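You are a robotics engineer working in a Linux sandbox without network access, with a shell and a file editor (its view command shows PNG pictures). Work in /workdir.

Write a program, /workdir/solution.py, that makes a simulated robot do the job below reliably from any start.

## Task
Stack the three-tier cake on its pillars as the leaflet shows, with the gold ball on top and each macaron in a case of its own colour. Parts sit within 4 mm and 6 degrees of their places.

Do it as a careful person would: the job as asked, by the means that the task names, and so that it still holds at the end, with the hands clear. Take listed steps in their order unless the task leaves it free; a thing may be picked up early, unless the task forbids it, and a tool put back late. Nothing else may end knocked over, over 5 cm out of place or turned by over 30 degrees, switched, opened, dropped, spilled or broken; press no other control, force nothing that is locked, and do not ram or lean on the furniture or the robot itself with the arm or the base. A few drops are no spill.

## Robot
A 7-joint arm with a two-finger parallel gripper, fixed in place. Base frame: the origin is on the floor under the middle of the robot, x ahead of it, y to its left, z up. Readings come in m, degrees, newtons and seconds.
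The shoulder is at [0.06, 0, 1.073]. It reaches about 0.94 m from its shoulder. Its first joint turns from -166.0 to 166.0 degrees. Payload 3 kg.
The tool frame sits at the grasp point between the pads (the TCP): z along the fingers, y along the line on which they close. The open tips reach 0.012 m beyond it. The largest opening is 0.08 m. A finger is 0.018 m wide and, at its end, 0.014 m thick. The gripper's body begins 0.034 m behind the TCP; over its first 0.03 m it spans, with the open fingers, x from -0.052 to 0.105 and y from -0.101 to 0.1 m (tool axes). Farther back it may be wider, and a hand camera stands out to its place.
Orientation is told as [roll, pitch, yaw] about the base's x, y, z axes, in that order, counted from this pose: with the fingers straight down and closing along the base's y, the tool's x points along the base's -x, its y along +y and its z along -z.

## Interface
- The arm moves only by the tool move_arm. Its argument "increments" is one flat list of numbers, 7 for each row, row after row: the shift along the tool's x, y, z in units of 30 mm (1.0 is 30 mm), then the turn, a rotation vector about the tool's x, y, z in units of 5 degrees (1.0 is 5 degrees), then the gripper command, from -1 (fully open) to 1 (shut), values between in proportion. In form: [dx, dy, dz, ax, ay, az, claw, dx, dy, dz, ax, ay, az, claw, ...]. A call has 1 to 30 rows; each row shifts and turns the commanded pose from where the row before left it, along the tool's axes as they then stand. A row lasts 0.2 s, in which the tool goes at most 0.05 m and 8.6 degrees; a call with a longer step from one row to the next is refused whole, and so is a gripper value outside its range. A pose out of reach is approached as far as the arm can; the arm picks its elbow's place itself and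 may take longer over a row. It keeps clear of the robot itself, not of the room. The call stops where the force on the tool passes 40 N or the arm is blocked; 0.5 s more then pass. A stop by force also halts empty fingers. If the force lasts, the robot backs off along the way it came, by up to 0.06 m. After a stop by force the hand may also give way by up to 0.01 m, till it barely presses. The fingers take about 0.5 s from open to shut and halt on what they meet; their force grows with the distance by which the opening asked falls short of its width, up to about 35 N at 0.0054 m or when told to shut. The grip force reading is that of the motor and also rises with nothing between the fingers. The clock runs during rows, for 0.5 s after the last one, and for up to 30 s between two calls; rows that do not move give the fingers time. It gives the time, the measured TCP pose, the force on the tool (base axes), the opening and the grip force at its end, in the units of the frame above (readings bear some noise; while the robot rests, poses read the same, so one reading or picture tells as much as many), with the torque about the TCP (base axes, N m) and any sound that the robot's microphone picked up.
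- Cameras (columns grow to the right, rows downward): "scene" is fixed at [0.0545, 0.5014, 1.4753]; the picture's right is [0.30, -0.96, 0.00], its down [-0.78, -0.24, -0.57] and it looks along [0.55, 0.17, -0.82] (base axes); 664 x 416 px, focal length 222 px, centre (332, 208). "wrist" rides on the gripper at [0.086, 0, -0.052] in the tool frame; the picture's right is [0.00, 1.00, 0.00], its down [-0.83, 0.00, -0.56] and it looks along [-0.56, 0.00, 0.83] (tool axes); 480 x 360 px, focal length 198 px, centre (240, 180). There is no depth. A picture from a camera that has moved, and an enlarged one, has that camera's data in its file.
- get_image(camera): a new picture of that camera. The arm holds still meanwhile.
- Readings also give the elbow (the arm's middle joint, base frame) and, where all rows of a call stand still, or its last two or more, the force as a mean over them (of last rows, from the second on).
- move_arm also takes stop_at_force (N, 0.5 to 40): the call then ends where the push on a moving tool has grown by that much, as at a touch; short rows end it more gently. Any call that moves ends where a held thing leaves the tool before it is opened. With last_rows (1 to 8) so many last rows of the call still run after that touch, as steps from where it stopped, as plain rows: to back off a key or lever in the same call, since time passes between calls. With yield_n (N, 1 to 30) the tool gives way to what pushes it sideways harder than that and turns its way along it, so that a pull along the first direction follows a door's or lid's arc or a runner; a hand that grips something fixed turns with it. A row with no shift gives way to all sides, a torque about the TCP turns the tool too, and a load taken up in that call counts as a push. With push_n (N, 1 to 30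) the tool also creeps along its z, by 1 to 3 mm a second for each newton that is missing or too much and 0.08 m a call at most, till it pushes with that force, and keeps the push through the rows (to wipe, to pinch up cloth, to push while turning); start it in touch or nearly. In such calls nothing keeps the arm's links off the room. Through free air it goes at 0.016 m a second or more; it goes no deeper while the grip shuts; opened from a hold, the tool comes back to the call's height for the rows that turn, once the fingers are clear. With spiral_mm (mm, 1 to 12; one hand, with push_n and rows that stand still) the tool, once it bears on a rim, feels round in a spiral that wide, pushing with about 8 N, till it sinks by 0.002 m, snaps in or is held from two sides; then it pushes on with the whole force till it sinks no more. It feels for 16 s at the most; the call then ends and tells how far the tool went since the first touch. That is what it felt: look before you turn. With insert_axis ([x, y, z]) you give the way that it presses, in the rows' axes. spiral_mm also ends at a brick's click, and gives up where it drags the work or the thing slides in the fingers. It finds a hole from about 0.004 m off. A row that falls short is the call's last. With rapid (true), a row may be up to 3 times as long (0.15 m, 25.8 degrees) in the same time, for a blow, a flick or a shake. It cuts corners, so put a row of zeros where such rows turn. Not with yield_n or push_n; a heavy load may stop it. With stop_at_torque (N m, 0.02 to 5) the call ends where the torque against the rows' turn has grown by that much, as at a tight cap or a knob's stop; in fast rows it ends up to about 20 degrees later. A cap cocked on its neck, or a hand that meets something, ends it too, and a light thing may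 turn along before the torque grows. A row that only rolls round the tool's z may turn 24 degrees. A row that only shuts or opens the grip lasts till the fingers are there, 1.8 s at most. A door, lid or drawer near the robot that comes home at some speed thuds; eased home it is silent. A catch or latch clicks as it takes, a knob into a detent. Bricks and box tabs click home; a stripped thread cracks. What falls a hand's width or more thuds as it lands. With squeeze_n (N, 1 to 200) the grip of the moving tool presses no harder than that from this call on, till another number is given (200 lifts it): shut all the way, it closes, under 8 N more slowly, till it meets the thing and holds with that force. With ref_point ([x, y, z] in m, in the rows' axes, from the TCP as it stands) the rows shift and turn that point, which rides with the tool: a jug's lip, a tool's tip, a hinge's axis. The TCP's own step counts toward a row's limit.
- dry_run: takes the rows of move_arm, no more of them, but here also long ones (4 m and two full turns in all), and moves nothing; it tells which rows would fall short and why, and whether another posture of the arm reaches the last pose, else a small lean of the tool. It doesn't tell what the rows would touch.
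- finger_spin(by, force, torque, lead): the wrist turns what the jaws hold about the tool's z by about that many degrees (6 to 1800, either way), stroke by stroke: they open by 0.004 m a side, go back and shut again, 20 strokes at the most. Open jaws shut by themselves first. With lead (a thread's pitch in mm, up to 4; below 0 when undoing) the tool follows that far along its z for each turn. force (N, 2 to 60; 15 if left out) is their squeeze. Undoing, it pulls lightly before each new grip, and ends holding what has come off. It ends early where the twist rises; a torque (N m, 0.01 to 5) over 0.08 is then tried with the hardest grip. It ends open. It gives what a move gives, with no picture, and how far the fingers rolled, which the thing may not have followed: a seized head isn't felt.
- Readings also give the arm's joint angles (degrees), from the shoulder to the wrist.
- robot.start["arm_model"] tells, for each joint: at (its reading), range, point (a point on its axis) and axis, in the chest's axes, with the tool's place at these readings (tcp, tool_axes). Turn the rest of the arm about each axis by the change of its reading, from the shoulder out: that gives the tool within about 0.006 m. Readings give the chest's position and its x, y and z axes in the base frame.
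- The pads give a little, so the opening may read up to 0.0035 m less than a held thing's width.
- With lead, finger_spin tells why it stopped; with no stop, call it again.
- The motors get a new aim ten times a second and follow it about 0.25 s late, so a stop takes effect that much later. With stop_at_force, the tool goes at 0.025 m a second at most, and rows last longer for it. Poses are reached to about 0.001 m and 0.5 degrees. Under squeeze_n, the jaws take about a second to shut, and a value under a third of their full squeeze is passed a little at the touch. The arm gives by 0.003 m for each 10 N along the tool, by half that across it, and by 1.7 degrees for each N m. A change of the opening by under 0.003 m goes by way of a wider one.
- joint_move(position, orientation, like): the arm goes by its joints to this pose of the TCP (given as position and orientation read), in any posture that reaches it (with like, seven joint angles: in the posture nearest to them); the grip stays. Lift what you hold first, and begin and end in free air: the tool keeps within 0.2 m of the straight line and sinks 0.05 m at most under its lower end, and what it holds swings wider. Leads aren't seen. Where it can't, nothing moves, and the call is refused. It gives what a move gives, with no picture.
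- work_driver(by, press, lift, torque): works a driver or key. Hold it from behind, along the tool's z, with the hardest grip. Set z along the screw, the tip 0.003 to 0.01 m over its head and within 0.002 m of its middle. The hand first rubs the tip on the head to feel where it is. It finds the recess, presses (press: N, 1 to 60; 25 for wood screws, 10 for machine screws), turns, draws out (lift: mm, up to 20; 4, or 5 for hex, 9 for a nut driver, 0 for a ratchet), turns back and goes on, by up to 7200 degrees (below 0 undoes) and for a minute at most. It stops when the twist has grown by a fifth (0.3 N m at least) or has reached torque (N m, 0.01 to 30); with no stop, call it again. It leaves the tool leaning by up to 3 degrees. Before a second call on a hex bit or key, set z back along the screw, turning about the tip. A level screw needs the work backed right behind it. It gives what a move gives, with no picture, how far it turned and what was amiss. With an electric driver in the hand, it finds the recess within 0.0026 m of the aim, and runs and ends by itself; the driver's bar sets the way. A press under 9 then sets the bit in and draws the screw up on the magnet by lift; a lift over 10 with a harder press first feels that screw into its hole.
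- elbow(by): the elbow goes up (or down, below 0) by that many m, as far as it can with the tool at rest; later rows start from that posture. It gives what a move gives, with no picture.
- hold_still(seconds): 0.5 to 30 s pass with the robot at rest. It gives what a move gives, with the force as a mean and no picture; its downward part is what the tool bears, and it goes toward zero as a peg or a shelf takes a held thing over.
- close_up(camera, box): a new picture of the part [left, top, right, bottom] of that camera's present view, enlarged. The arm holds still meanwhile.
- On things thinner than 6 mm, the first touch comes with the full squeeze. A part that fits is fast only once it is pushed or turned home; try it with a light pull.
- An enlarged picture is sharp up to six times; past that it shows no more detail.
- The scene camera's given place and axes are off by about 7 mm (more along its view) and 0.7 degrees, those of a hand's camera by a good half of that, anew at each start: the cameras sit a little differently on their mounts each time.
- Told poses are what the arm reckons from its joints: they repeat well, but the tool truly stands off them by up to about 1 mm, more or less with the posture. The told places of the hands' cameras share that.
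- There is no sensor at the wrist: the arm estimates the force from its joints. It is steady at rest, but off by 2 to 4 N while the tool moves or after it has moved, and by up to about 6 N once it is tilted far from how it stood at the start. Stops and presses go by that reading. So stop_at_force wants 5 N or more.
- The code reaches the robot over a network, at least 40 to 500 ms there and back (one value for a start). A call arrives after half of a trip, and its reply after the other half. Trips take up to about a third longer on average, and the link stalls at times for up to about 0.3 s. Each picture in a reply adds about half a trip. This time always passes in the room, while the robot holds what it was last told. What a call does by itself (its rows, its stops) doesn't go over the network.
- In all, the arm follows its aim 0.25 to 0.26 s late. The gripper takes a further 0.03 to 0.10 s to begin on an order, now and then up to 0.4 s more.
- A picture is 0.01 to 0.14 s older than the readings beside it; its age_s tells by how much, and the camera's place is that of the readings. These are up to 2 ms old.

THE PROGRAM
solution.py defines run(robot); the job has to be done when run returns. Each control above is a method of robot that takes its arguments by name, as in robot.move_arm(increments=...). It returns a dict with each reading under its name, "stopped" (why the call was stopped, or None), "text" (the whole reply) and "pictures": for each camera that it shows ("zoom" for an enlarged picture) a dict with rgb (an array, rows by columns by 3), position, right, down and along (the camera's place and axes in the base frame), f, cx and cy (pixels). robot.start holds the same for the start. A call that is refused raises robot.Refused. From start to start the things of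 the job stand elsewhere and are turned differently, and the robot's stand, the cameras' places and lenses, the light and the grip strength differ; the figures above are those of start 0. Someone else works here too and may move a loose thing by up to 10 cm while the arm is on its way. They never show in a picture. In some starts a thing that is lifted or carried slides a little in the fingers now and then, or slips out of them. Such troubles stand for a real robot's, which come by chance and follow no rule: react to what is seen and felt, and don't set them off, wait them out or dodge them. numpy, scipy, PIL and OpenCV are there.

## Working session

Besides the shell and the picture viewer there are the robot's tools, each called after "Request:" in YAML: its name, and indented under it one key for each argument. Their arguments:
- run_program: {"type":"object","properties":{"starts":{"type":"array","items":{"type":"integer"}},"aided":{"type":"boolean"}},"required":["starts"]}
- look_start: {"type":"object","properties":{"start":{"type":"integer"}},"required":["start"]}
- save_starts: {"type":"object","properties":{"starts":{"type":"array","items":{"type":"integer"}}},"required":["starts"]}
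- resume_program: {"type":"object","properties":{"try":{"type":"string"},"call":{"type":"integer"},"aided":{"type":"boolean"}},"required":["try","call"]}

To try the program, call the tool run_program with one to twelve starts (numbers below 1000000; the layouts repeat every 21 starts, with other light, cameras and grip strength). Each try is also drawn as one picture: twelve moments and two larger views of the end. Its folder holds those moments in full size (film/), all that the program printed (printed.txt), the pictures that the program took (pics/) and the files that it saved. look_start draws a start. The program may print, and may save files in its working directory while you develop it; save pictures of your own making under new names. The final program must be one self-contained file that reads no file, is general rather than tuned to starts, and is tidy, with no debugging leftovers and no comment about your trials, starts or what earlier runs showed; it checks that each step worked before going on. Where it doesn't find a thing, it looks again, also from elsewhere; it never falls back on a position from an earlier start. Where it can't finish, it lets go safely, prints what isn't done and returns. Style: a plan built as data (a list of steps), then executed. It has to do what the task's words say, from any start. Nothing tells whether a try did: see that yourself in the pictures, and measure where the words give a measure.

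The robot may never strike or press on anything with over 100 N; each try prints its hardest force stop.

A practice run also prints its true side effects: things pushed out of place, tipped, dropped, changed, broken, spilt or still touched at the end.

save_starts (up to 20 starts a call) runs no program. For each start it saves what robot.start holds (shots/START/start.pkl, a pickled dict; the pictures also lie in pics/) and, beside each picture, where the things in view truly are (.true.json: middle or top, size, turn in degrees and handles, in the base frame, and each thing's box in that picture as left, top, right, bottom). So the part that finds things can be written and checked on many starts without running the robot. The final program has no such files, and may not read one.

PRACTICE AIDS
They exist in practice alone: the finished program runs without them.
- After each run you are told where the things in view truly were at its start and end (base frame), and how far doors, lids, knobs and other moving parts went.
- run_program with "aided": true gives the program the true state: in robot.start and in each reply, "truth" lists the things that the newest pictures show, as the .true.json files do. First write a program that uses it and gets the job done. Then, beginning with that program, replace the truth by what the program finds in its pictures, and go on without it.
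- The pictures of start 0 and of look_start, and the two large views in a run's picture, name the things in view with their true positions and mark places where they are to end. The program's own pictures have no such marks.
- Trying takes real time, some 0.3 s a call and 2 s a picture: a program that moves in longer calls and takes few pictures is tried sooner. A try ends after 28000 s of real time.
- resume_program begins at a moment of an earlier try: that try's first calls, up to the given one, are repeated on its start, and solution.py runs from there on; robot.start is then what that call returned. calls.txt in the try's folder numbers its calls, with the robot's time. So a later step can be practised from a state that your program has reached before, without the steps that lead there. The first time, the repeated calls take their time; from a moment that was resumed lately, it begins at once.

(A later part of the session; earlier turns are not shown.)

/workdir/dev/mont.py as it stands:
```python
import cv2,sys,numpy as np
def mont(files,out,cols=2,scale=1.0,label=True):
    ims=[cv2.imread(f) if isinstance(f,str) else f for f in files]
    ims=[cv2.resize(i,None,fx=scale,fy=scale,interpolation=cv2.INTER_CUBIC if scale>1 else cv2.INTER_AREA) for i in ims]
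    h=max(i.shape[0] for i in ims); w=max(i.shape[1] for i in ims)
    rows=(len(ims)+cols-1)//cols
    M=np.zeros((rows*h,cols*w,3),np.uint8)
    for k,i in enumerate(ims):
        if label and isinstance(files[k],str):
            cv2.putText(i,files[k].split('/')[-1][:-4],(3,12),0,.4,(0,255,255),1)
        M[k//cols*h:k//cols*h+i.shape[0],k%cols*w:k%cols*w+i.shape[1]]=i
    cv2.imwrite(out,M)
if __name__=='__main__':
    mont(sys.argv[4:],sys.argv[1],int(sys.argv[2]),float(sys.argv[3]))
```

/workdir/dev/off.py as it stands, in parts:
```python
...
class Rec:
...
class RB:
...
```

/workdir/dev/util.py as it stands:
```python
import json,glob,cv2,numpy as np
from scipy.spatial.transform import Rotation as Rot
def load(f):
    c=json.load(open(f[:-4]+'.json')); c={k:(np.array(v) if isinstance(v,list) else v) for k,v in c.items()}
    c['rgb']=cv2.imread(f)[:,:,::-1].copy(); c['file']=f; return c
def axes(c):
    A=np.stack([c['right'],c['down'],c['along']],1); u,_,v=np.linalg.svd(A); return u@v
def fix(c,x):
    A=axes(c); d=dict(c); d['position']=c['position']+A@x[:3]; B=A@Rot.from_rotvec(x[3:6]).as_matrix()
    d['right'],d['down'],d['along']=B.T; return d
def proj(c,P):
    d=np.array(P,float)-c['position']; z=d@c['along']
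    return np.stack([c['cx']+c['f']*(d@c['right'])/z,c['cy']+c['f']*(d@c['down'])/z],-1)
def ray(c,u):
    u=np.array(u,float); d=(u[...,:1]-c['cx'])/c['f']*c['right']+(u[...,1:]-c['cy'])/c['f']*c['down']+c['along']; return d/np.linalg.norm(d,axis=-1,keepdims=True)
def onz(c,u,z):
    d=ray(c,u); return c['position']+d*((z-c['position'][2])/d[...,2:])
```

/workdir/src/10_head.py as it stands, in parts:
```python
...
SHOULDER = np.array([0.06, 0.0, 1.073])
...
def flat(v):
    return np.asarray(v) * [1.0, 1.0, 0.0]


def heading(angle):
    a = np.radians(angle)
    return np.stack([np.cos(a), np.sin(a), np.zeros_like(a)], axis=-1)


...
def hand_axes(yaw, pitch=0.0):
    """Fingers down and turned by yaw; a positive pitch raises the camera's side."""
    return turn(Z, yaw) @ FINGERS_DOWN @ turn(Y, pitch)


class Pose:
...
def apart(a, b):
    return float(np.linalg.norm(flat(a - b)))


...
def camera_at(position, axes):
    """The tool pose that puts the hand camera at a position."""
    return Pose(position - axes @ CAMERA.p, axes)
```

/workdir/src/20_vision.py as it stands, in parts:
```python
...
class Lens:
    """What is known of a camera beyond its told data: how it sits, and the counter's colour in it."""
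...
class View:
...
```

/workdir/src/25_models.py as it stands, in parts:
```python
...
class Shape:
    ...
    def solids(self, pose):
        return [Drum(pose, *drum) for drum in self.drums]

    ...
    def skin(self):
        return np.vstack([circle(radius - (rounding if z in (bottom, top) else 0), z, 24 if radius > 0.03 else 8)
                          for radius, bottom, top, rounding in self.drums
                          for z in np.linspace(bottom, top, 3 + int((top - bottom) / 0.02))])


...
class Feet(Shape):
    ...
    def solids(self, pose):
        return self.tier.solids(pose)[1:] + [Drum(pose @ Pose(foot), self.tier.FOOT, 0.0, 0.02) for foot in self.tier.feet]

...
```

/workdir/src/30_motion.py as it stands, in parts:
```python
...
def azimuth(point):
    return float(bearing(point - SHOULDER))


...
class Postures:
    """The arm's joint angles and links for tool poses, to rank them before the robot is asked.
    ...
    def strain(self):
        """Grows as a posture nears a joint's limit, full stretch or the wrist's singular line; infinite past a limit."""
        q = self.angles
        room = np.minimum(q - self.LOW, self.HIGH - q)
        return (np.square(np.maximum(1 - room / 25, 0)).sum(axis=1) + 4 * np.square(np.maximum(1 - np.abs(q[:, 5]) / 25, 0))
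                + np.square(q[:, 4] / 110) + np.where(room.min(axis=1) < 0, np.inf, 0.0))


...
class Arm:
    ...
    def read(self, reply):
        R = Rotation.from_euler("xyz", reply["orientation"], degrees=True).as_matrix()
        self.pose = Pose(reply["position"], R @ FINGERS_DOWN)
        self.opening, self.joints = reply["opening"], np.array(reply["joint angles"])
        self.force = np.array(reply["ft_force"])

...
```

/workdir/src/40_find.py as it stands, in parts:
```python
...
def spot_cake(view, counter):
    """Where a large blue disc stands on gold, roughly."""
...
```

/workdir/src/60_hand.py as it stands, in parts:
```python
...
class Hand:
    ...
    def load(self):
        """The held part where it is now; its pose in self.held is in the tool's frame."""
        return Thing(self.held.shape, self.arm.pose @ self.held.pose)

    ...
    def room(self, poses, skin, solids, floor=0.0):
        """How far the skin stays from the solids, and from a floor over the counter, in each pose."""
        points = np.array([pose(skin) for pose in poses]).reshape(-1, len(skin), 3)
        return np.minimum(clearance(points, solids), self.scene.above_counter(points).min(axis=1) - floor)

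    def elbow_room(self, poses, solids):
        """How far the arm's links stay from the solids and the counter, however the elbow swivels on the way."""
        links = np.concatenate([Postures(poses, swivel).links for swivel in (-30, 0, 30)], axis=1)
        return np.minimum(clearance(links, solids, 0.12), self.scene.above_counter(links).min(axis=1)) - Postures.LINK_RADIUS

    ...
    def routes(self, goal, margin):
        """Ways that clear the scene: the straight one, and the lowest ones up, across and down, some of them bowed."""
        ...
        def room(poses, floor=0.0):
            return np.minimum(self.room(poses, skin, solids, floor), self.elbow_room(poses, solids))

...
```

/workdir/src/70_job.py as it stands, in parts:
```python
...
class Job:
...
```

Request:
run_program:
  starts: [21,22,23,24,26,27,29,30]
  aided: true

```text
start 21: the program ran to its end; ended at 725 s after 530 calls; force stops 0; side effects: tc ball on the floor; picture: runs/019_start21/film.png
truly, at the start (base frame, m): middle tier middle [0.128, 0.736, 0.774], turned -84.0 degrees; top tier middle [0.028, 0.561, 0.77], turned -46.0 degrees; long pillar middle [0.562, 0.398, 0.801], turned 130.0 degrees; long pillar middle [0.592, 0.363, 0.801], turned 130.0 degrees; long pillar middle [0.621, 0.327, 0.801], turned 130.0 degrees; long pillar middle [0.65, 0.292, 0.801], turned 130.0 degrees; short pillar middle [0.521, 0.363, 0.792], turned 130.0 degrees; short pillar middle [0.55, 0.328, 0.792], turned 130.0 degrees; short pillar middle [0.58, 0.293, 0.792], turned 130.0 degrees; short pillar middle [0.609, 0.257, 0.792], turned 130.0 degrees; chocolate ball middle [0.614, 0.144, 0.754], turned -108.0 degrees; teal macaron middle [0.689, 0.448, 0.752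], turned 0.0 degrees; yellow macaron middle [0.441, 0.227, 0.757], turned -146.0 degrees; pink macaron middle [0.554, -0.008, 0.752], turned -42.0 degrees; teal macaron middle [0.458, 0.058, 0.752], turned -159.0 degrees; yellow macaron middle [0.77, 0.293, 0.752], turned -140.0 degrees
truly, at the end (base frame, m): middle tier middle [0.128, 0.736, 0.774], turned -84.0 degrees; top tier middle [0.036, 0.568, 0.77], turned -22.0 degrees; long pillar middle [0.608, 0.419, 0.748], turned -144.0 degrees; long pillar middle [0.548, 0.457, 0.748], turned 128.0 degrees; long pillar middle [0.621, 0.327, 0.801], turned 135.0 degrees; long pillar middle [0.637, 0.296, 0.825], turned 131.0 degrees; short pillar middle [0.492, 0.427, 0.747], turned 20.0 degrees; short pillar middle [0.421, 0.409, 0.797], turned 146.0 degrees; short pillar middle [0.58, 0.293, 0.792], turned 127.0 degrees; short pillar middle [0.513, 0.302, 0.765], turned 164.0 degrees; teal macaron middle [0.689, 0.448, 0.752], turned 0.0 degrees; yellow macaron middle [0.441, 0.247, 0.757], turned -147.0 degrees; pink macaron middle [0.565, 0.002, 0.752], turned -40.0 degrees; teal macaron middle [0.396, 0.187, 0.757], turned -124.0 degrees; yellow macaron middle [0.77, 0.293, 0.752], turned -140.0 degrees; pink macaron middle [0.633, 0.062, 0.752], turned 127.0 degrees

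start 22: the program ran to its end; ended at 850 s after 551 calls; force stops 0; side effects: none; picture: runs/019_start22/film.png
truly, at the start (base frame, m): middle tier middle [0.231, 0.713, 0.774], turned -134.0 degrees; top tier middle [0.031, 0.678, 0.77], turned 35.0 degrees; long pillar middle [0.689, 0.469, 0.801], turned 125.0 degrees; long pillar middle [0.716, 0.432, 0.801], turned 125.0 degrees; long pillar middle [0.743, 0.394, 0.801], turned 125.0 degrees; long pillar middle [0.769, 0.356, 0.801], turned 125.0 degrees; short pillar middle [0.645, 0.438, 0.792], turned 125.0 degrees; short pillar middle [0.672, 0.4, 0.792], turned 125.0 degrees; short pillar middle [0.698, 0.363, 0.792], turned 125.0 degrees; short pillar middle [0.725, 0.325, 0.792], turned 125.0 degrees; chocolate ball middle [0.632, 0.083, 0.751], turned -80.0 degrees; teal macaron middle [0.503, 0.309, 0.757], turned 110.0 degrees; yellow macaron middle [0.75, 0.177, 0.752], turned -171.0 degrees; pink macaron middle [0.477, 0.244, 0.757], turned -133.0 degrees; teal macaron middle [0.39, 0.222, 0.755], turned 160.0 degrees; yellow macaron middle [0.537, 0.057, 0.752], turned 105.0 degrees
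truly, at the end (base frame, m): middle tier middle [0.231, 0.713, 0.774], turned -134.0 degrees; top tier middle [0.197, 0.527, 0.776], turned -12.0 degrees; long pillar middle [0.566, 0.45, 0.748], turned -83.0 degrees; long pillar middle [0.716, 0.432, 0.801], turned 113.0 degrees; long pillar middle [0.418, 0.452, 0.867], turned 143.0 degrees; long pillar middle [0.621, 0.34, 0.748], turned 125.0 degrees; short pillar middle [0.645, 0.438, 0.792], turned 128.0 degrees; short pillar middle [0.672, 0.401, 0.792], turned 138.0 degrees; short pillar middle [0.663, 0.338, 0.766], turned 130.0 degrees; short pillar middle [0.726, 0.326, 0.792], turned 137.0 degrees; chocolate ball middle [0.615, 0.117, 0.751], turned -142.0 degrees; teal macaron middle [0.501, 0.302, 0.757], turned 109.0 degrees; yellow macaron middle [0.75, 0.177, 0.752], turned -171.0 degrees; yellow macaron middle [0.516, 0.345, 0.752], turned 111.0 degrees; pink macaron middle [0.4, 0.521, 0.824], turned 172.0 degrees; bottom tier middle [0.361, 0.474, 0.776], turned -45.0 degrees

start 23: the program ran to its end; ended at 0 s after 0 calls; force stops 0; side effects: none; picture: runs/019_start23/film.png
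truly, at the start (base frame, m): middle tier middle [0.093, 0.749, 0.774], turned -140.0 degrees; top tier middle [-0.018, 0.598, 0.77], turned -64.0 degrees; long pillar middle [0.499, 0.445, 0.801], turned 135.0 degrees; long pillar middle [0.531, 0.412, 0.801], turned 135.0 degrees; long pillar middle [0.564, 0.38, 0.801], turned 135.0 degrees; long pillar middle [0.596, 0.347, 0.801], turned 135.0 degrees; short pillar middle [0.46, 0.407, 0.792], turned 135.0 degrees; short pillar middle [0.493, 0.374, 0.792], turned 135.0 degrees; short pillar middle [0.525, 0.342, 0.792], turned 135.0 degrees; short pillar middle [0.558, 0.309, 0.792], turned 135.0 degrees; chocolate ball middle [0.414, 0.384, 0.751], turned -91.0 degrees; teal macaron middle [0.335, 0.21, 0.755], turned -54.0 degrees; yellow macaron middle [0.419, 0.165, 0.757], turned 92.0 degrees; pink macaron middle [0.55, 0.152, 0.752], turned -131.0 degrees; teal macaron middle [0.515, 0.267, 0.753], turned 34.0 degrees; yellow macaron middle [0.694, 0.437, 0.752], turned 78.0 degrees
truly, at the end (base frame, m): middle tier middle [0.093, 0.749, 0.774], turned -140.0 degrees; top tier middle [-0.018, 0.598, 0.77], turned -64.0 degrees; long pillar middle [0.499, 0.445, 0.801], turned 135.0 degrees; long pillar middle [0.531, 0.412, 0.801], turned 135.0 degrees; long pillar middle [0.564, 0.38, 0.801], turned 135.0 degrees; long pillar middle [0.596, 0.347, 0.801], turned 135.0 degrees; short pillar middle [0.46, 0.407, 0.792], turned 135.0 degrees; short pillar middle [0.493, 0.374, 0.792], turned 135.0 degrees; short pillar middle [0.525, 0.342, 0.792], turned 135.0 degrees; short pillar middle [0.558, 0.309, 0.792], turned 135.0 degrees; chocolate ball middle [0.414, 0.384, 0.751], turned -91.0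 degrees; teal macaron middle [0.335, 0.21, 0.755], turned -54.0 degrees; yellow macaron middle [0.419, 0.165, 0.757], turned 92.0 degrees; pink macaron middle [0.55, 0.152, 0.752], turned -131.0 degrees; teal macaron middle [0.515, 0.267, 0.753], turned 34.0 degrees; yellow macaron middle [0.694, 0.437, 0.752], turned 78.0 degrees
e 1559, in survey
    cake, overhead = self.find_cake()
                     ~~~~~~~~~~~~~~^^
  File "solution.py", line 1536, in find_cake
    view = self.view_from_above(guess)
  File "solution.py", line 1522, in view_from_above
    self.hand.travel_to_any([
    ~~~~~~~~~~~~~~~~~~~~~~~^^
        camera_at(flat(SHOULDER) + radius * heading(direction) + (self.scene.counter + height) * Z, hand_axes(direction, 18))
        ^^^^^^^^^^^^^^^^^^^^^^^^^^^^^^^^^^^^^^^^^^^^^^^^^^^^^^^^^^^^^^^^^^^^^^^^^^^^^^^^^^^^^^^^^^^^^^^^^^^^^^^^^^^^^^^^^^^^^
        for radius in np.clip(apart(point, SHOULDER), 0.3, 0.62) - np.array([0.0, 0.05, 0.1])])
        ^^^^^^^^^^^^^^^^^^^^^^^^^^^^^^^^^^^^^^^^^^^^^^^^^^^^^^^^^^^^^^^^^^^^^^^^^^^^^^^^^^^^^^^
  File "solution.py", line 1474, in travel_to_any
    raise NoWay("there is no clear way to the next pose")
<run_path>.NoWay: there is no clear way to the next pose

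start 24: the program ran to its end; ended at 48 s after 73 calls; force stops 0; side effects: none; picture: runs/019_start24/film.png
truly, at the start (base frame, m): middle tier middle [0.351, 0.565, 0.774], turned -59.0 degrees; top tier middle [0.202, 0.453, 0.77], turned -130.0 degrees; long pillar middle [0.755, 0.245, 0.801], turned 137.0 degrees; long pillar middle [0.789, 0.214, 0.801], turned 137.0 degrees; long pillar middle [0.822, 0.183, 0.801], turned 137.0 degrees; long pillar middle [0.856, 0.152, 0.801], turned 137.0 degrees; short pillar middle [0.718, 0.206, 0.792], turned 137.0 degrees; short pillar middle [0.752, 0.175, 0.792], turned 137.0 degrees; short pillar middle [0.786, 0.143, 0.792], turned 137.0 degrees; short pillar middle [0.819, 0.112, 0.792], turned 137.0 degrees; chocolate ball middle [0.776, 0.393, 0.751], turned 27.0 degrees; teal macaron middle [0.595, 0.13, 0.757], turned -176.0 degrees; yellow macaron middle [0.782, 0.056, 0.756], turned 50.0 degrees; pink macaron middle [0.734, -0.074, 0.752], turned 120.0 degrees; teal macaron middle [0.659, -0.002, 0.757], turned -162.0 degrees; yellow macaron middle [0.713, 0.038, 0.757], turned 127.0 degrees
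truly, at the end (base frame, m): middle tier middle [0.351, 0.565, 0.774], turned -59.0 degrees; top tier middle [0.202, 0.453, 0.77], turned -130.0 degrees; long pillar middle [0.755, 0.245, 0.801], turned 137.0 degrees; long pillar middle [0.789, 0.214, 0.801], turned 137.0 degrees; long pillar middle [0.822, 0.183, 0.801], turned 137.0 degrees; long pillar middle [0.856, 0.152, 0.801], turned 137.0 degrees; short pillar middle [0.718, 0.206, 0.792], turned 137.0 degrees; short pillar middle [0.752, 0.175, 0.792], turned 137.0 degrees; short pillar middle [0.786, 0.143, 0.792], turned 137.0 degrees; short pillar middle [0.819, 0.112, 0.792], turned 137.0 degrees; chocolate ball middle [0.776, 0.393, 0.751], turned 27.0 degrees; teal macaron middle [0.595, 0.13, 0.757], turned -176.0 degrees; yellow macaron middle [0.782, 0.056, 0.756], turned 50.0 degrees; pink macaron middle [0.734, -0.074, 0.752], turned 120.0 degrees; teal macaron middle [0.659, -0.002, 0.757], turned -162.0 degrees; yellow macaron middle [0.713, 0.038, 0.757], turned 127.0 degrees
lf.view_from_above(scene.cake.p + left * np.cross(Z, outward) + beyond * outward)
             ~~~~~~~~~~~~~~~~~~~~^^^^^^^^^^^^^^^^^^^^^^^^^^^^^^^^^^^^^^^^^^^^^^^^^^^^^^^^^^^^^^^
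  File "solution.py", line 1522, in view_from_above
    self.hand.travel_to_any([
    ~~~~~~~~~~~~~~~~~~~~~~~^^
        camera_at(flat(SHOULDER) + radius * heading(direction) + (self.scene.counter + height) * Z, hand_axes(direction, 18))
        ^^^^^^^^^^^^^^^^^^^^^^^^^^^^^^^^^^^^^^^^^^^^^^^^^^^^^^^^^^^^^^^^^^^^^^^^^^^^^^^^^^^^^^^^^^^^^^^^^^^^^^^^^^^^^^^^^^^^^
        for radius in np.clip(apart(point, SHOULDER), 0.3, 0.62) - np.array([0.0, 0.05, 0.1])])
        ^^^^^^^^^^^^^^^^^^^^^^^^^^^^^^^^^^^^^^^^^^^^^^^^^^^^^^^^^^^^^^^^^^^^^^^^^^^^^^^^^^^^^^^
  File "solution.py", line 1474, in travel_to_any
    raise NoWay("there is no clear way to the next pose")
<run_path>.NoWay: there is no clear way to the next pose

start 26: the program ran to its end; ended at 710 s after 535 calls; force stops 0; side effects: tc macaron3 on the floor; tc top is still touched; picture: runs/019_start26/film.png
truly, at the start (base frame, m): middle tier middle [0.139, 0.72, 0.774], turned -39.0 degrees; top tier middle [0.006, 0.588, 0.77], turned 12.0 degrees; long pillar middle [0.569, 0.374, 0.801], turned 135.0 degrees; long pillar middle [0.602, 0.342, 0.801], turned 135.0 degrees; long pillar middle [0.634, 0.309, 0.801], turned 135.0 degrees; long pillar middle [0.667, 0.276, 0.801], turned 135.0 degrees; short pillar middle [0.531, 0.336, 0.792], turned 135.0 degrees; short pillar middle [0.564, 0.303, 0.792], turned 135.0 degrees; short pillar middle [0.596, 0.271, 0.792], turned 135.0 degrees; short pillar middle [0.629, 0.238, 0.792], turned 135.0 degrees; chocolate ball middle [0.582, 0.224, 0.751], turned 10.0 degrees; teal macaron middle [0.75, 0.399, 0.752], turned 50.0 degrees; yellow macaron middle [0.36, 0.214, 0.755], turned 143.0 degrees; pink macaron middle [0.741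, 0.165, 0.752], turned 39.0 degrees; teal macaron middle [0.437, 0.272, 0.757], turned 97.0 degrees; yellow macaron middle [0.803, 0.346, 0.752], turned -111.0 degrees
truly, at the end (base frame, m): middle tier middle [0.139, 0.72, 0.774], turned -39.0 degrees; top tier middle [0.061, 0.594, 1.06], turned -167.0 degrees; long pillar middle [0.569, 0.374, 0.801], turned 135.0 degrees; long pillar middle [0.589, 0.351, 0.825], turned 137.0 degrees; long pillar middle [0.425, 0.314, 0.748], turned 117.0 degrees; long pillar middle [0.666, 0.276, 0.801], turned 135.0 degrees; short pillar middle [0.51, 0.409, 0.747], turned 28.0 degrees; short pillar middle [0.563, 0.303, 0.792], turned 136.0 degrees; short pillar middle [0.473, 0.237, 0.752], turned 136.0 degrees; short pillar middle [0.489, 0.39, 0.754], turned -139.0 degrees; chocolate ball middle [0.529, 0.257, 0.751], turned 172.0 degrees; teal macaron middle [0.747, 0.406, 0.752], turned 43.0 degrees; yellow macaron middle [0.36, 0.214, 0.755], turned 142.0 degrees; pink macaron middle [0.741, 0.165, 0.752], turned 39.0 degrees; yellow macaron middle [0.768, 0.341, 0.752], turned -126.0 degrees; pink macaron middle [0.574, 0.041, 0.752], turned -175.0 degrees

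start 27: the program ran to its end; ended at 682 s after 535 calls; force stops 0; side effects: tc top on the floor; tc macaron3 on the floor; picture: runs/019_start27/film.png
truly, at the start (base frame, m): middle tier middle [0.296, 0.633, 0.774], turned -43.0 degrees; top tier middle [0.106, 0.578, 0.77], turned 151.0 degrees; long pillar middle [0.683, 0.308, 0.801], turned 136.0 degrees; long pillar middle [0.716, 0.276, 0.801], turned 136.0 degrees; long pillar middle [0.75, 0.245, 0.801], turned 136.0 degrees; long pillar middle [0.783, 0.213, 0.801], turned 136.0 degrees; short pillar middle [0.646, 0.269, 0.792], turned 136.0 degrees; short pillar middle [0.679, 0.237, 0.792], turned 136.0 degrees; short pillar middle [0.712, 0.206, 0.792], turned 136.0 degrees; short pillar middle [0.745, 0.174, 0.792], turned 136.0 degrees; chocolate ball middle [0.825, 0.319, 0.751], turned -180.0 degrees; teal macaron middle [0.631, 0.075, 0.757], turned -139.0 degrees; yellow macaron middle [0.556, 0.267, 0.755], turned -131.0 degrees; pink macaron middle [0.726, 0.054, 0.752], turned -135.0 degrees; teal macaron middle [0.614, 0.001, 0.755], turned -175.0 degrees; yellow macaron middle [0.771, 0.399, 0.752], turned -65.0 degrees
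truly, at the end (base frame, m): middle tier middle [0.296, 0.633, 0.774], turned -43.0 degrees; top tier middle [0.235, 0.251, 0.03], turned -110.0 degrees; long pillar middle [0.683, 0.308, 0.801], turned 136.0 degrees; long pillar middle [0.576, 0.403, 0.761], turned -131.0 degrees; long pillar middle [0.75, 0.244, 0.801], turned 136.0 degrees; long pillar middle [0.782, 0.213, 0.801], turned 140.0 degrees; short pillar middle [0.631, 0.28, 0.816], turned 138.0 degrees; short pillar middle [0.679, 0.237, 0.792], turned 136.0 degrees; short pillar middle [0.712, 0.206, 0.792], turned 147.0 degrees; short pillar middle [0.501, 0.328, 0.798], turned -153.0 degrees; chocolate ball middle [0.688, 0.38, 0.772], turned 64.0 degrees; teal macaron middle [0.631, 0.075, 0.757], turned -139.0 degrees; yellow macaron middle [0.691, 0.488, 0.761], turned 7.0 degrees; pink macaron middle [0.726, 0.054, 0.752], turned -135.0 degrees; teal macaron middle [0.28, 0.025, 0.012], turned -146.0 degrees; yellow macaron middle [0.771, 0.399, 0.752], turned -65.0 degrees

start 29: the program ran to its end; ended at 538 s after 398 calls; force stops 0; side effects: none; picture: runs/019_start29/film.png
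truly, at the start (base frame, m): middle tier middle [0.142, 0.74, 0.774], turned 133.0 degrees; top tier middle [0.051, 0.585, 0.77], turned -58.0 degrees; long pillar middle [0.553, 0.392, 0.801], turned 140.0 degrees; long pillar middle [0.588, 0.362, 0.801], turned 140.0 degrees; long pillar middle [0.623, 0.332, 0.801], turned 140.0 degrees; long pillar middle [0.658, 0.303, 0.801], turned 140.0 degrees; short pillar middle [0.518, 0.351, 0.792], turned 140.0 degrees; short pillar middle [0.553, 0.321, 0.792], turned 140.0 degrees; short pillar middle [0.588, 0.291, 0.792], turned 140.0 degrees; short pillar middle [0.623, 0.262, 0.792], turned 140.0 degrees; chocolate ball middle [0.741, 0.369, 0.751], turned -149.0 degrees; teal macaron middle [0.657, 0.048, 0.752], turned 32.0 degrees; yellow macaron middle [0.48, 0.198, 0.757], turned -97.0 degrees; pink macaron middle [0.405, 0.119, 0.752], turned 136.0 degrees; teal macaron middle [0.543, 0.074, 0.756], turned 38.0 degrees; yellow macaron middle [0.743, 0.187, 0.752], turned -139.0 degrees
truly, at the end (base frame, m): middle tier middle [0.142, 0.74, 0.774], turned 133.0 degrees; top tier middle [0.115, 0.55, 0.77], turned -88.0 degrees; long pillar middle [0.559, 0.542, 0.748], turned -107.0 degrees; long pillar middle [0.352, 0.465, 0.82], turned 66.0 degrees; long pillar middle [0.551, 0.357, 0.825], turned 145.0 degrees; long pillar middle [0.608, 0.276, 0.778], turned -174.0 degrees; short pillar middle [0.518, 0.351, 0.792], turned 140.0 degrees; short pillar middle [0.553, 0.321, 0.792], turned 140.0 degrees; short pillar middle [0.586, 0.289, 0.792], turned 140.0 degrees; short pillar middle [0.625, 0.262, 0.792], turned 138.0 degrees; chocolate ball middle [0.459, 0.572, 0.751], turned 2.0 degrees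; teal macaron middle [0.657, 0.048, 0.752], turned 32.0 degrees; yellow macaron middle [0.448, 0.407, 0.764], turned -108.0 degrees; pink macaron middle [0.405, 0.119, 0.752], turned 136.0 degrees; teal macaron middle [0.568, -0.019, 0.752], turned 39.0 degrees; yellow macaron middle [0.743, 0.187, 0.752], turned -139.0 degrees

start 30: the program ran to its end; ended at 641 s after 535 calls; force stops 0; side effects: tc macaron0 on the floor; picture: runs/019_start30/film.png
truly, at the start (base frame, m): middle tier middle [0.173, 0.776, 0.774], turned -176.0 degrees; top tier middle [0.055, 0.591, 0.77], turned 45.0 degrees; long pillar middle [0.569, 0.445, 0.801], turned 135.0 degrees; long pillar middle [0.602, 0.412, 0.801], turned 135.0 degrees; long pillar middle [0.634, 0.38, 0.801], turned 135.0 degrees; long pillar middle [0.667, 0.347, 0.801], turned 135.0 degrees; short pillar middle [0.531, 0.407, 0.792], turned 135.0 degrees; short pillar middle [0.564, 0.374, 0.792], turned 135.0 degrees; short pillar middle [0.596, 0.342, 0.792], turned 135.0 degrees; short pillar middle [0.629, 0.309, 0.792], turned 135.0 degrees; chocolate ball middle [0.61, 0.239, 0.751], turned -168.0 degrees; teal macaron middle [0.462, 0.114, 0.752], turned -37.0 degrees; yellow macaron middle [0.396, 0.267, 0.757], turned 166.0 degrees; pink macaron middle [0.573, 0.136, 0.752], turned 96.0 degrees; teal macaron middle [0.429, 0.203, 0.754], turned -128.0 degrees; yellow macaron middle [0.652, 0.544, 0.752], turned -54.0 degrees
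truly, at the end (base frame, m): middle tier middle [0.173, 0.776, 0.774], turned -176.0 degrees; top tier middle [0.073, 0.571, 0.77], turned 5.0 degrees; long pillar middle [0.371, 0.509, 0.807], turned 146.0 degrees; long pillar middle [0.367, 0.534, 0.867], turned 135.0 degrees; long pillar middle [0.339, 0.507, 0.82], turned -120.0 degrees; long pillar middle [0.666, 0.347, 0.801], turned 154.0 degrees; short pillar middle [0.532, 0.406, 0.792], turned 138.0 degrees; short pillar middle [0.455, 0.414, 0.759], turned 10.0 degrees; short pillar middle [0.596, 0.341, 0.792], turned 117.0 degrees; short pillar middle [0.626, 0.307, 0.792], turned 125.0 degrees; chocolate ball middle [0.608, 0.135, 0.751], turned 175.0 degrees; yellow macaron middle [0.442, 0.483, 0.764], turned 134.0 degrees; pink macaron middle [0.572, 0.136, 0.752], turned 96.0 degrees; teal macaron middle [0.43, 0.203, 0.754], turned -129.0 degrees; yellow macaron middle [0.652, 0.544, 0.752], turned -54.0 degrees; pink macaron middle [0.501, 0.378, 0.76], turned 54.0 degrees
```

```bash
cd /workdir; for s in 21 22 26 27 29 30; do echo "--- $s"; grep -E "DROP|TROUBLE|Error|look " runs/019_start$s/log.txt | grep -v "dev drop" | cut -c1-150; done
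```

```text
--- 21
[81 p25] DROP yellow macaron share 0.21 at [156.5   4.5  87.9] -> (array([216. , -52.8,  16.7]), 0)
[118 p36] DROP pink macaron share 0.14 at [ 382.7 -110.2  101.3] -> (array([ 476.9, -138.4,   11.7]), 0)
[156 p47] DROP teal macaron share 0.37 at [ 156.5 -100.3  107.6] -> (array([ 226.6, -127.1,   16.7]), 0)
[194 p58] DROP long pillar share 0.27 at [118.8  88.  147.3] -> (array([212.5, 186.9,   7.7]), 90)
[231 p69] DROP long pillar share 0.47 at [ 48.4  62.9 166.2] -> (array([139.7, 166.4,   7.7]), 90)
[268 p80] DROP long pillar share 0.17 at [234.7 101.7 185.9] -> (array([286.7, 131. ,  60.7]), 0)
[306 p91] DROP long pillar share 0.28 at [232.5  72.7 206.7] -> (array([320. , 120.4,  84.7]), 0)
[343 p102] DROP short pillar share 0.24 at [ 96.5  49.8 181.7] -> (array([124.8, 110.5,   6.7]), 90)
[382 p113] DROP short pillar share 0.54 at [ 37.4  37.1 211.4] -> (array([87.3, 47.6, 56.7]), 18)
[416 p123] DROP short pillar share 0.54 at [283.4  76.6  95.8] -> (array([281.8,  78. ,  51.7]), 0)
[453 p134] DROP short pillar share 0.41 at [179.3  24.5 210.6] -> (array([233.7,  42.6,  45.7]), 0)
[482 p141] look there is no clear way to the next pose
[482 p141] DROP gold ball share 0.47 at [147.5  -5.2 241.9] -> (array([ 959.2, -602.2, -729.3]), 76)
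[530 p154] DROP top tier share 0.47 at [-297.5 -122.5   76.1] -> (array([-297.3, -112.2,   29.7]), 0)
--- 22
[29 p9] travel TROUBLE NoWay there is no clear way to the next pose
[87 p25] DROP yellow macaron share 0.62 at [141.   39.5 109.8] -> (array([201.4,  17.7,  11.3]), 0)
[128 p44] DROP pink macaron share 0.77 at [-48.6  93.1 120.3] -> None
[165 p55] DROP teal macaron share 0.31 at [ 63.7 -91.7 108.4] -> (array([104.6, -82. ,  23.3]), 0)
[202 p66] DROP long pillar share 0.33 at [135.9 133.3 147.6] -> (array([162.5, 127.3,   7.3]), 90)
[239 p77] DROP long pillar share 0.18 at [230.1 191.5 185.2] -> (array([281.3, 220.6,  60.3]), 0)
[277 p88] DROP long pillar share 0.72 at [-18.2 -23.8 206.2] -> (array([ 55.8,  23.3, 126.3]), 0)
[315 p99] DROP long pillar share 0.31 at [263.7 131.4 265.5] -> (array([279.2,  88.4,   7.3]), 90)
[352 p110] DROP short pillar share 0.31 at [187.1 146.9 254.9] -> (array([226.9, 174.7,  51.3]), 0)
[389 p121] DROP short pillar share 0.19 at [252.1 159.  237.1] -> (array([272.1, 167.6,  51.3]), 0)
[426 p132] DROP short pillar share 0.14 at [315.5 161.2 240.2] -> (array([310.3, 116.7,  25.3]), 117)
[463 p143] DROP short pillar share 0.27 at [319.6 131.4 256.9] -> (array([363.4, 152.8,  51.3]), 0)
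[500 p154] DROP gold ball share 0.21 at [313.7 -68.3 145.8] -> (array([432.7, -73.5,  10.3]), 76)
[533 p161] travel TROUBLE NoWay there is no clear way to the next pose
[540 p163] travel TROUBLE NoWay there is no clear way to the next pose
[551 p168] DROP top tier share 0.19 at [-261.3  -58.   135. ] -> (array([-152.8,  -79.2,   35.3]), 167)
--- 26
[81 p25] DROP yellow macaron share 0.24 at [318.1 228.6 136.6] -> (array([381.4, 244.6,  12.3]), 0)
[123 p44] DROP pink macaron share 0.17 at [345.9 -76.4  88.1] -> None
[153 p51] look there is no clear way to the next pose
[153 p51] DROP teal macaron share 0.25 at [ 94.6 -27.4 108.7] -> (array([   10.2, -4318.3,  -727.7]), 0)
[190 p62] DROP long pillar share 0.19 at [158.4  95.5 147.2] -> (array([217.4, 127.3,  61.3]), 0)
[228 p73] DROP long pillar share 0.27 at [152.2  91.4 205.8] -> (array([247.8, 125.1,  85.3]), 0)
[267 p84] DROP long pillar share 0.51 at [ 62.6  11.5 225.6] -> (array([158. , -17. ,   8.3]), 90)
[304 p95] DROP long pillar share 0.22 at [273.5  85.9 186.2] -> (array([355.3, 126.5,  61.3]), 0)
[342 p106] DROP short pillar share 0.13 at [174.   63.8 130. ] -> (array([150.2, 108.2,   7.3]), 90)
[379 p117] DROP short pillar share 0.16 at [201.7  62.2 159.8] -> (array([263.3,  72.8,  52.3]), 0)
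[417 p128] DROP short pillar share 0.34 at [165.8  30.8 206.2] -> (array([246.4, -37.5,  12.3]), 90)
[454 p139] DROP short pillar share 0.48 at [154.8  13.9 210.9] -> (array([149.5,  82. ,  14.3]), 80)
[491 p150] DROP gold ball share 0.11 at [325.6  21.7 152.8] -> (array([271.8,  16.2,  11.3]), 76)
[535 p160] look there is no clear way to the next pose
[535 p160] DROP top tier share 0.67 at [-53.2 -19.8 239.8] -> (array([-297.4,  -76.4,  320.3]), 35)
--- 27
[82 p25] DROP yellow macaron share 0.89 at [ 59.  100.7 120.7] -> (array([ 87.5, 154.4,  20.5]), 90)
[123 p44] DROP pink macaron share 0.38 at [ 65.4 -23.6 108.7] -> None
[153 p51] look there is no clear way to the next pose
[153 p51] DROP teal macaron share 0.53 at [ 46.4 -48.7 107.5] -> (array([ 161.1, -374.5, -728.5]), 0)
[191 p62] DROP long pillar share 0.18 at [187.2  90.  146.5] -> (array([245.9, 110.6,  60.5]), 0)
[228 p73] DROP long pillar share 0.65 at [-14.7  37.8 205.9] -> (array([102.4,  98.6,  20.5]), 75)
[265 p84] DROP long pillar share 0.18 at [266.7  85.7 205.4] -> (array([338.6, 112.7,  60.5]), 0)
[302 p95] DROP long pillar share 0.23 at [308.7  81.6 205. ] -> (array([383.1, 113.4,  60.5]), 0)
[339 p106] DROP short pillar share 0.18 at [161.8  44.7 153.5] -> (array([226.8,  54.7,  75.5]), 3)
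[376 p117] DROP short pillar share 0.11 at [283.9  56.9 197.9] -> (array([293.3,  57.6,  51.5]), 0)
[413 p128] DROP short pillar share 0.25 at [269.5  42.9 206.4] -> (array([338.6,  59. ,  51.5]), 0)
[450 p139] DROP short pillar share 0.78 at [ 36.2 -21.6 243.2] -> (array([103.1,  -3.9,  57.5]), 0)
[491 p150] DROP gold ball share 0.86 at [  6.1   3.8 334.6] -> (array([198.6, 165.1,  31.5]), 180)
[535 p160] look there is no clear way to the next pose
[535 p160] DROP top tier share 0.11 at [-268.4  -84.6  120.8] -> (array([ -30.5, -246.5, -710.5]), 180)
--- 29
[81 p25] DROP yellow macaron share 0.77 at [ 58.2 102.4 120.5] -> (array([109.8,  64.4,  23.6]), 0)
[118 p36] DROP pink macaron share 0.13 at [346.1  16.2 140.8] -> (array([ 283. , -169.6,   11.6]), 0)
[127 p39] reach_for TROUBLE Trouble it is no longer where it was
[127 p39] grasp TROUBLE Trouble it is no longer where it was
[169 p50] DROP long pillar share 0.41 at [ 77.7  58.9 166.4] -> (array([158.5, 104.7,  54.6]), 0)
[206 p61] DROP long pillar share 0.68 at [-31.2  34.6 186.4] -> (array([ 0.9, 37.6, 79.6]), 90)
[245 p72] DROP long pillar share 0.33 at [144.1  61.  186.1] -> (array([217.9, 101.9,  84.6]), 0)
[282 p83] DROP long pillar share 0.35 at [200.4  64.1 225.3] -> (array([315.5,  84.9,  37.6]), 90)
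[286 p85] reach_for TROUBLE NoWay there is no clear way to the next pose
[286 p85] grasp TROUBLE NoWay there is no clear way to the next pose
[293 p87] reach_for TROUBLE NoWay there is no clear way to the next pose
[293 p87] grasp TROUBLE NoWay there is no clear way to the next pose
[300 p89] reach_for TROUBLE NoWay there is no clear way to the next pose
[300 p89] grasp TROUBLE NoWay there is no clear way to the next pose
[307 p91] reach_for TROUBLE NoWay there is no clear way to the next pose
[307 p91] grasp TROUBLE NoWay there is no clear way to the next pose
[348 p102] DROP gold ball share 0.74 at [ 39.7  29.4 305.1] -> (array([  0.9, 188.9,  10.6]), 76)
[398 p116] DROP top tier share 0.14 at [-212.5  -61.9  128. ] -> (array([-226.8,  -69.9,   29.6]), 0)
--- 30
[80 p25] DROP yellow macaron share 0.61 at [ 66.7  91.7 117.4] -> (array([103.3,  64.9,  24. ]), 180)
[121 p44] DROP pink macaron share 0.49 at [ 64.3  40.7 113.9] -> None
[150 p51] look there is no clear way to the next pose
[150 p51] DROP teal macaron share 0.21 at [ 223.2 -125.7  103.7] -> (array([ 661.2, -522.7, -728. ]), 0)
[187 p62] DROP long pillar share 0.95 at [ 33.2  32.4 149.1] -> (array([33.3, 33.1, 67. ]), 0)
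[224 p73] DROP long pillar share 0.77 at [-32.8  32.8 162.1] -> (array([ 12.8,  48. , 127. ]), 0)
[261 p84] DROP long pillar share 0.69 at [-15.  -24.9 207.2] -> (array([12.1,  9.1, 80. ]), 90)
[298 p95] DROP long pillar share 0.21 at [272.8  86.6 185.5] -> (array([356.4, 127.2,  61. ]), 0)
[336 p106] DROP short pillar share 0.37 at [178.6  62.6 256.1] -> (array([216.4,  74.8,  52. ]), 5)
[373 p117] DROP short pillar share 0.53 at [107.8  47.1 255.7] -> (array([159.9,  25.3,  19. ]), 74)
[410 p128] DROP short pillar share 0.14 at [233.8  51.  175.4] -> (array([311.2,  73.4,  52. ]), 0)
[447 p139] DROP short pillar share 0.15 at [311.2  59.4 186. ] -> (array([356.4,  70.6,  52. ]), 6)
[484 p150] DROP gold ball share 0.23 at [277.6  16.4 189.6] -> (array([465.3, -63.8,  11. ]), 76)
[535 p164] DROP top tier share 0.16 at [-163.2  -96.9  136. ] -> (array([-221.3, -133.8,   30. ]), 0)
```

```bash
cd /workdir; cat runs/019_start23/log.txt | head -20 | cut -c1-200; echo; grep -v "^ *File\|^    " runs/019_start24/log.txt | cut -c1-260 | head -30; tail -32 runs/019_start24/calls.txt | cut -c1-150
```

```text
[0 p-1] travel TROUBLE NoWay there is no clear way to the next pose
[0 p-1] travel TROUBLE NoWay there is no clear way to the next pose
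[0 p-1] travel TROUBLE NoWay there is no clear way to the next pose
[0 p-1] survey TROUBLE NoWay there is no clear way to the next pose
[0 p-1] Traceback (most recent call last):
  File "solution.py", line 1982, in run
    try: _run(_Spy(robot))
         ~~~~^^^^^^^^^^^^^
  File "solution.py", line 2001, in _run
    job=Job(robot); plan=make_plan(job.survey()); sc=job.scene
                                   ~~~~~~~~~~^^
  File "solution.py", line 1941, in g
    try: r=f(self,*a,**k)
           ~^^^^^^^^^^^^^
  File "solution.py", line 1559, in survey
    cake, overhead = self.find_cake()
                     ~~~~~~~~~~~~~~^^
  File "solution.py", line 1536, in find_cake
    view = self.view_from_above(guess)
  File "solution.py", line 1522, in view_from_above

[39 p12]    dry: would fall short: row 9 (row 9: the arm is stretched; short by 0.009 m and 1.0 degrees; no clear posture reaches the last pose from here; it does with the tool turned by [4.0, -15.0, 0.0] degrees abou
[40 p12]    dry: would fall short: row 10 (row 10: the arm is stretched; short by 0.009 m and 1.0 degrees; no clear posture reaches the last pose from here; it does with the tool turned by [4.0, -15.0, 0.0] degrees ab
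[41 p12]    dry: would fall short: row 1, 2, 3, 4, 8, 13, 14, 15, 16 (row 1: joint 4 at its end (1 is at the shoulder); short by 0.004 m and 0.0 degrees; no clear posture reaches the last pose from here; it does with 
[42 p12]    dry: would fall short: row 10 (row 10: the arm is stretched; short by 0.009 m and 1.0 degrees; no clear posture reaches the last pose from here; it does with the tool turned by [4.0, -15.0, 0.0] degrees ab
[43 p12]    dry: would fall short: row 1, 2, 3, 4, 5, 6, 7, 8, 9, 13, 16, 17, 18, 19, 20, 21, 22, 23, 24 (row 1: joint 4 at its end (1 is at the shoulder); short by 0.004 m and 0.0 degrees; no clear posture reaches th
[43 p12] travel TROUBLE NoWay there is no clear way to the next pose
[47 p13]    dry: would fall short: row 2, 4 (row 2: joint 4 at its end (1 is at the shoulder); short by 0.02 m and 2.0 degrees; another posture of the arm reaches the last pose)
[48 p13]    dry: would fall short: row 3, 5 (row 3: joint 4 at its end (1 is at the shoulder); short by 0.02 m and 2.0 degrees; another posture of the arm reaches the last pose)
[49 p13]    dry: would fall short: row 1, 2, 3, 4, 6, 8, 19, 20, 21, 22 (row 1: joint 4 at its end (1 is at the shoulder); short by 0.019 m and 0.0 degrees; another posture of the arm reaches the last pose)
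[50 p13]    dry: would fall short: row 1, 2, 3, 4, 5, 6, 7, 8, 9, 11, 13, 22, 23, 24, 25, 26, 27, 28, 29, 30 (row 1: joint 4 at its end (1 is at the shoulder); short by 0.019 m and 0.0 degrees; another posture of the 
[51 p13]    dry: would fall short: row 2, 4 (row 2: joint 4 at its end (1 is at the shoulder); short by 0.02 m and 2.0 degrees; another posture of the arm reaches the last pose)
[52 p13]    dry: would fall short: row 3, 5 (row 3: joint 4 at its end (1 is at the shoulder); short by 0.02 m and 2.0 degrees; another posture of the arm reaches the last pose)
[53 p13]    dry: would fall short: row 1, 2, 3, 4, 6, 8, 19, 20, 21, 22 (row 1: joint 4 at its end (1 is at the shoulder); short by 0.019 m and 0.0 degrees; another posture of the arm reaches the last pose)
[54 p13]    dry: would fall short: row 1, 2, 3, 4, 5, 6, 7, 8, 9, 11, 13, 22, 23, 24, 25, 26, 27, 28, 29, 30 (row 1: joint 4 at its end (1 is at the shoulder); short by 0.019 m and 0.0 degrees; another posture of the 
[55 p13]    dry: would fall short: row 5, 8 (row 5: joint 4 at its end (1 is at the shoulder); short by 0.01 m and 1.0 degrees; another posture of the arm reaches the last pose)
[55 p13] travel TROUBLE NoWay there is no clear way to the next pose
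[56 p13]    dry: would fall short: row 1, 2, 3, 4, 5, 6, 8, 10 (row 1: joint 4 at its end (1 is at the shoulder); short by 0.011 m and 1.0 degrees; another posture of the arm reaches the last pose)
[57 p13]    dry: would fall short: row 2, 3, 4, 5, 6, 7, 9, 11 (row 2: joint 4 at its end (1 is at the shoulder); short by 0.011 m and 1.0 degrees; another posture of the arm reaches the last pose)
[58 p13]    dry: would fall short: row 1, 2, 3, 4, 5, 6, 7, 8, 9, 10, 12, 14, 18, 19, 20, 21, 22 (row 1: joint 4 at its end (1 is at the shoulder); short by 0.019 m and 0.0 degrees; another posture of the arm reaches 
[59 p13]    dry: would fall short: row 1, 2, 3, 4, 5, 6, 7, 8, 9, 10, 11, 12, 13, 14, 15, 16, 18, 20, 21, 22, 23, 24, 25, 26, 27, 28, 29 (row 1: joint 4 at its end (1 is at the shoulder); short by 0.019 m and 0.0 degr
[60 p13]    dry: would fall short: row 1, 2, 3, 4, 5, 6, 8, 10 (row 1: joint 4 at its end (1 is at the shoulder); short by 0.011 m and 1.0 degrees; another posture of the arm reaches the last pose)
[61 p13]    dry: would fall short: row 2, 3, 4, 5, 6, 7, 9, 11 (row 2: joint 4 at its end (1 is at the shoulder); short by 0.011 m and 1.0 degrees; another posture of the arm reaches the last pose)
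[62 p13]    dry: would fall short: row 1, 2, 3, 4, 5, 6, 7, 8, 9, 10, 12, 14, 18, 19, 20, 21, 22 (row 1: joint 4 at its end (1 is at the shoulder); short by 0.019 m and 0.0 degrees; another posture of the arm reaches 
[63 p13]    dry: would fall short: row 1, 2, 3, 4, 5, 6, 7, 8, 9, 10, 11, 12, 13, 14, 15, 16, 18, 20, 21, 22, 23, 24, 25, 26, 27, 28, 29 (row 1: joint 4 at its end (1 is at the shoulder); short by 0.019 m and 0.0 degr
[64 p13]    dry: would fall short: row 5, 8 (row 5: joint 4 at its end (1 is at the shoulder); short by 0.01 m and 1.0 degrees; another posture of the arm reaches the last pose)
[64 p13] travel TROUBLE NoWay there is no clear way to the next pose
[65 p13]    dry: would fall short: row 1, 2, 3, 4, 5, 6, 7, 8, 9, 10, 11, 12, 14 (row 1: joint 4 at its end (1 is at the shoulder); short by 0.017 m and 1.0 degrees; another posture of the arm reaches the last pose)
[66 p13]    dry: would fall short: row 2, 3, 4, 5, 6, 7, 8, 9, 10, 11, 12, 13, 15 (row 2: joint 4 at its end (1 is at the shoulder); short by 0.017 m and 1.0 degrees; another posture of the arm reaches the last pose)
[67 p13]    dry: would fall short: row 1, 2, 3, 4, 5, 6, 7, 8, 9, 10, 11, 12, 13, 14, 15, 16, 17, 19, 20, 21, 22 (row 1: joint 4 at its end (1 is at the shoulder); short by 0.019 m and 0.0 degrees; another posture of 
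[68 p13]    dry: would fall short: row 1, 2, 3, 4, 5, 6, 7, 8, 9, 10, 11, 12, 13, 14, 15, 16, 17, 18, 19, 21, 22, 23, 24, 25, 26, 27, 28 (row 1: joint 4 at its end (1 is at the shoulder); short by 0.019 m and 0.0 degr
42 44.4 s dry_run
43 44.5 s dry_run
44 44.5 s dry_run
45 45.7 s move_arm
46 45.7 s get_image
47 45.8 s dry_run
48 45.9 s dry_run
49 46.0 s dry_run
50 46.1 s dry_run
51 46.1 s dry_run
52 46.2 s dry_run
53 46.3 s dry_run
54 46.4 s dry_run
55 46.5 s dry_run
56 46.7 s dry_run
57 46.7 s dry_run
58 46.8 s dry_run
59 46.9 s dry_run
60 47.0 s dry_run
61 47.1 s dry_run
62 47.1 s dry_run
63 47.2 s dry_run
64 47.4 s dry_run
65 47.5 s dry_run
66 47.6 s dry_run
67 47.6 s dry_run
68 47.8 s dry_run
69 47.8 s dry_run
70 47.9 s dry_run
71 48.0 s dry_run
72 48.1 s dry_run
73 48.2 s dry_run
```

```bash
cd /workdir; head -47 runs/019_start24/calls.txt | cut -c1-100 | tail -22; cat > /tmp/t.py <<'E'
exec(open('/workdir/dev/off.py').read())
np.set_printoptions(precision=3,suppress=True)
R=Rec('runs/019_start23'); print({k:v for k,v in R.start.items() if k in('position','orientation','joint angles','elbow')})
p=util.load('runs/019_start23/pics/000_scene.png'); print(p['position'])
st=dict(R.start); st['pictures']={'scene':p,'wrist':util.load('runs/019_start23/pics/000_wrist.png')}
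job=Job(RB(st)); h=job.hand; sc=job.scene
g=spot_cake(View(p,Lens(np.median(p['rgb'].reshape(-1,3),axis=0))),.74); print(g)
d=azimuth(g[0]); goal=camera_at(flat(SHOULDER)+np.clip(apart(g[0],SHOULDER),.3,.62)*heading(d)+1.2*Z,hand_axes(d,18))
print(h.room([job.arm.aim,goal],h.skin(),sc.solids()),h.elbow_room([job.arm.aim,goal],sc.solids()),Postures([job.arm.aim,goal]).angles, goal.p)
for path in h.routes(goal,.02): print(len(path),Postures(path).strain.max())
R=Rec('runs/019_start24')
for it in R.items: print(it['name'],it.get('trouble'),it['before']['n'],it['before']['aim'][0],Postures([Pose(*it['before']['aim'])]).angles, it['args'] and it['args'][0][1][0])
E
python3 /tmp/t.py
```

```text
26 24.9 s dry_run
27 28.4 s move_arm
28 29.8 s joint_move
29 29.9 s close_up
30 32.1 s dry_run
31 37.4 s move_arm
32 37.5 s get_image
33 37.8 s dry_run
34 40.7 s move_arm
35 40.8 s get_image
36 41.1 s dry_run
37 43.8 s move_arm
38 43.9 s get_image
39 44.2 s dry_run
40 44.2 s dry_run
41 44.3 s dry_run
42 44.4 s dry_run
43 44.5 s dry_run
44 44.5 s dry_run
45 45.7 s move_arm
46 45.7 s get_image
47 45.8 s dry_run
{'position': [0.377, 0.2583, 1.0528], 'orientation': [0.0, 0.0, -0.1], 'joint angles': [38.9, -23.0, 0.2, 145.4, 0.1, 57.6, 39.1], 'elbow': [0.023, -0.0301, 1.396]}
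[0.052 0.5   1.314]
[array([0.26 , 0.515, 0.74 ])]
[0.06 0.06] [ 0.06  -0.027] [[ 39.174 -23.163  -0.    145.079   0.     58.084  39.274]
 [ 68.776  24.829   0.     73.532  -0.     99.639   0.   ]] [0.284 0.576 1.124]
travel there is no clear way to the next pose 38 [0.665 0.322 1.125] [[ 28.085  50.615   0.     30.538  -0.06  116.848  -0.037]] [0.724 0.173 1.125]
travel there is no clear way to the next pose 46 [0.67  0.278 1.125] [[ 24.439  42.395   0.     44.723   0.047 111.281   0.149]] [ 0.733 -0.02   1.125]
travel there is no clear way to the next pose 55 [0.67  0.278 1.125] [[ 24.439  42.395   0.     44.723   0.047 111.281   0.149]] [ 0.683 -0.018  1.125]
travel there is no clear way to the next pose 64 [0.67  0.278 1.125] [[ 24.439  42.395   0.     44.723   0.047 111.281   0.149]] [ 0.633 -0.017  1.125]
survey there is no clear way to the next pose 0 [0.434 0.216 1.046] [[ 29.977 -18.398  -0.    141.891   0.     56.506  29.977]] []
```

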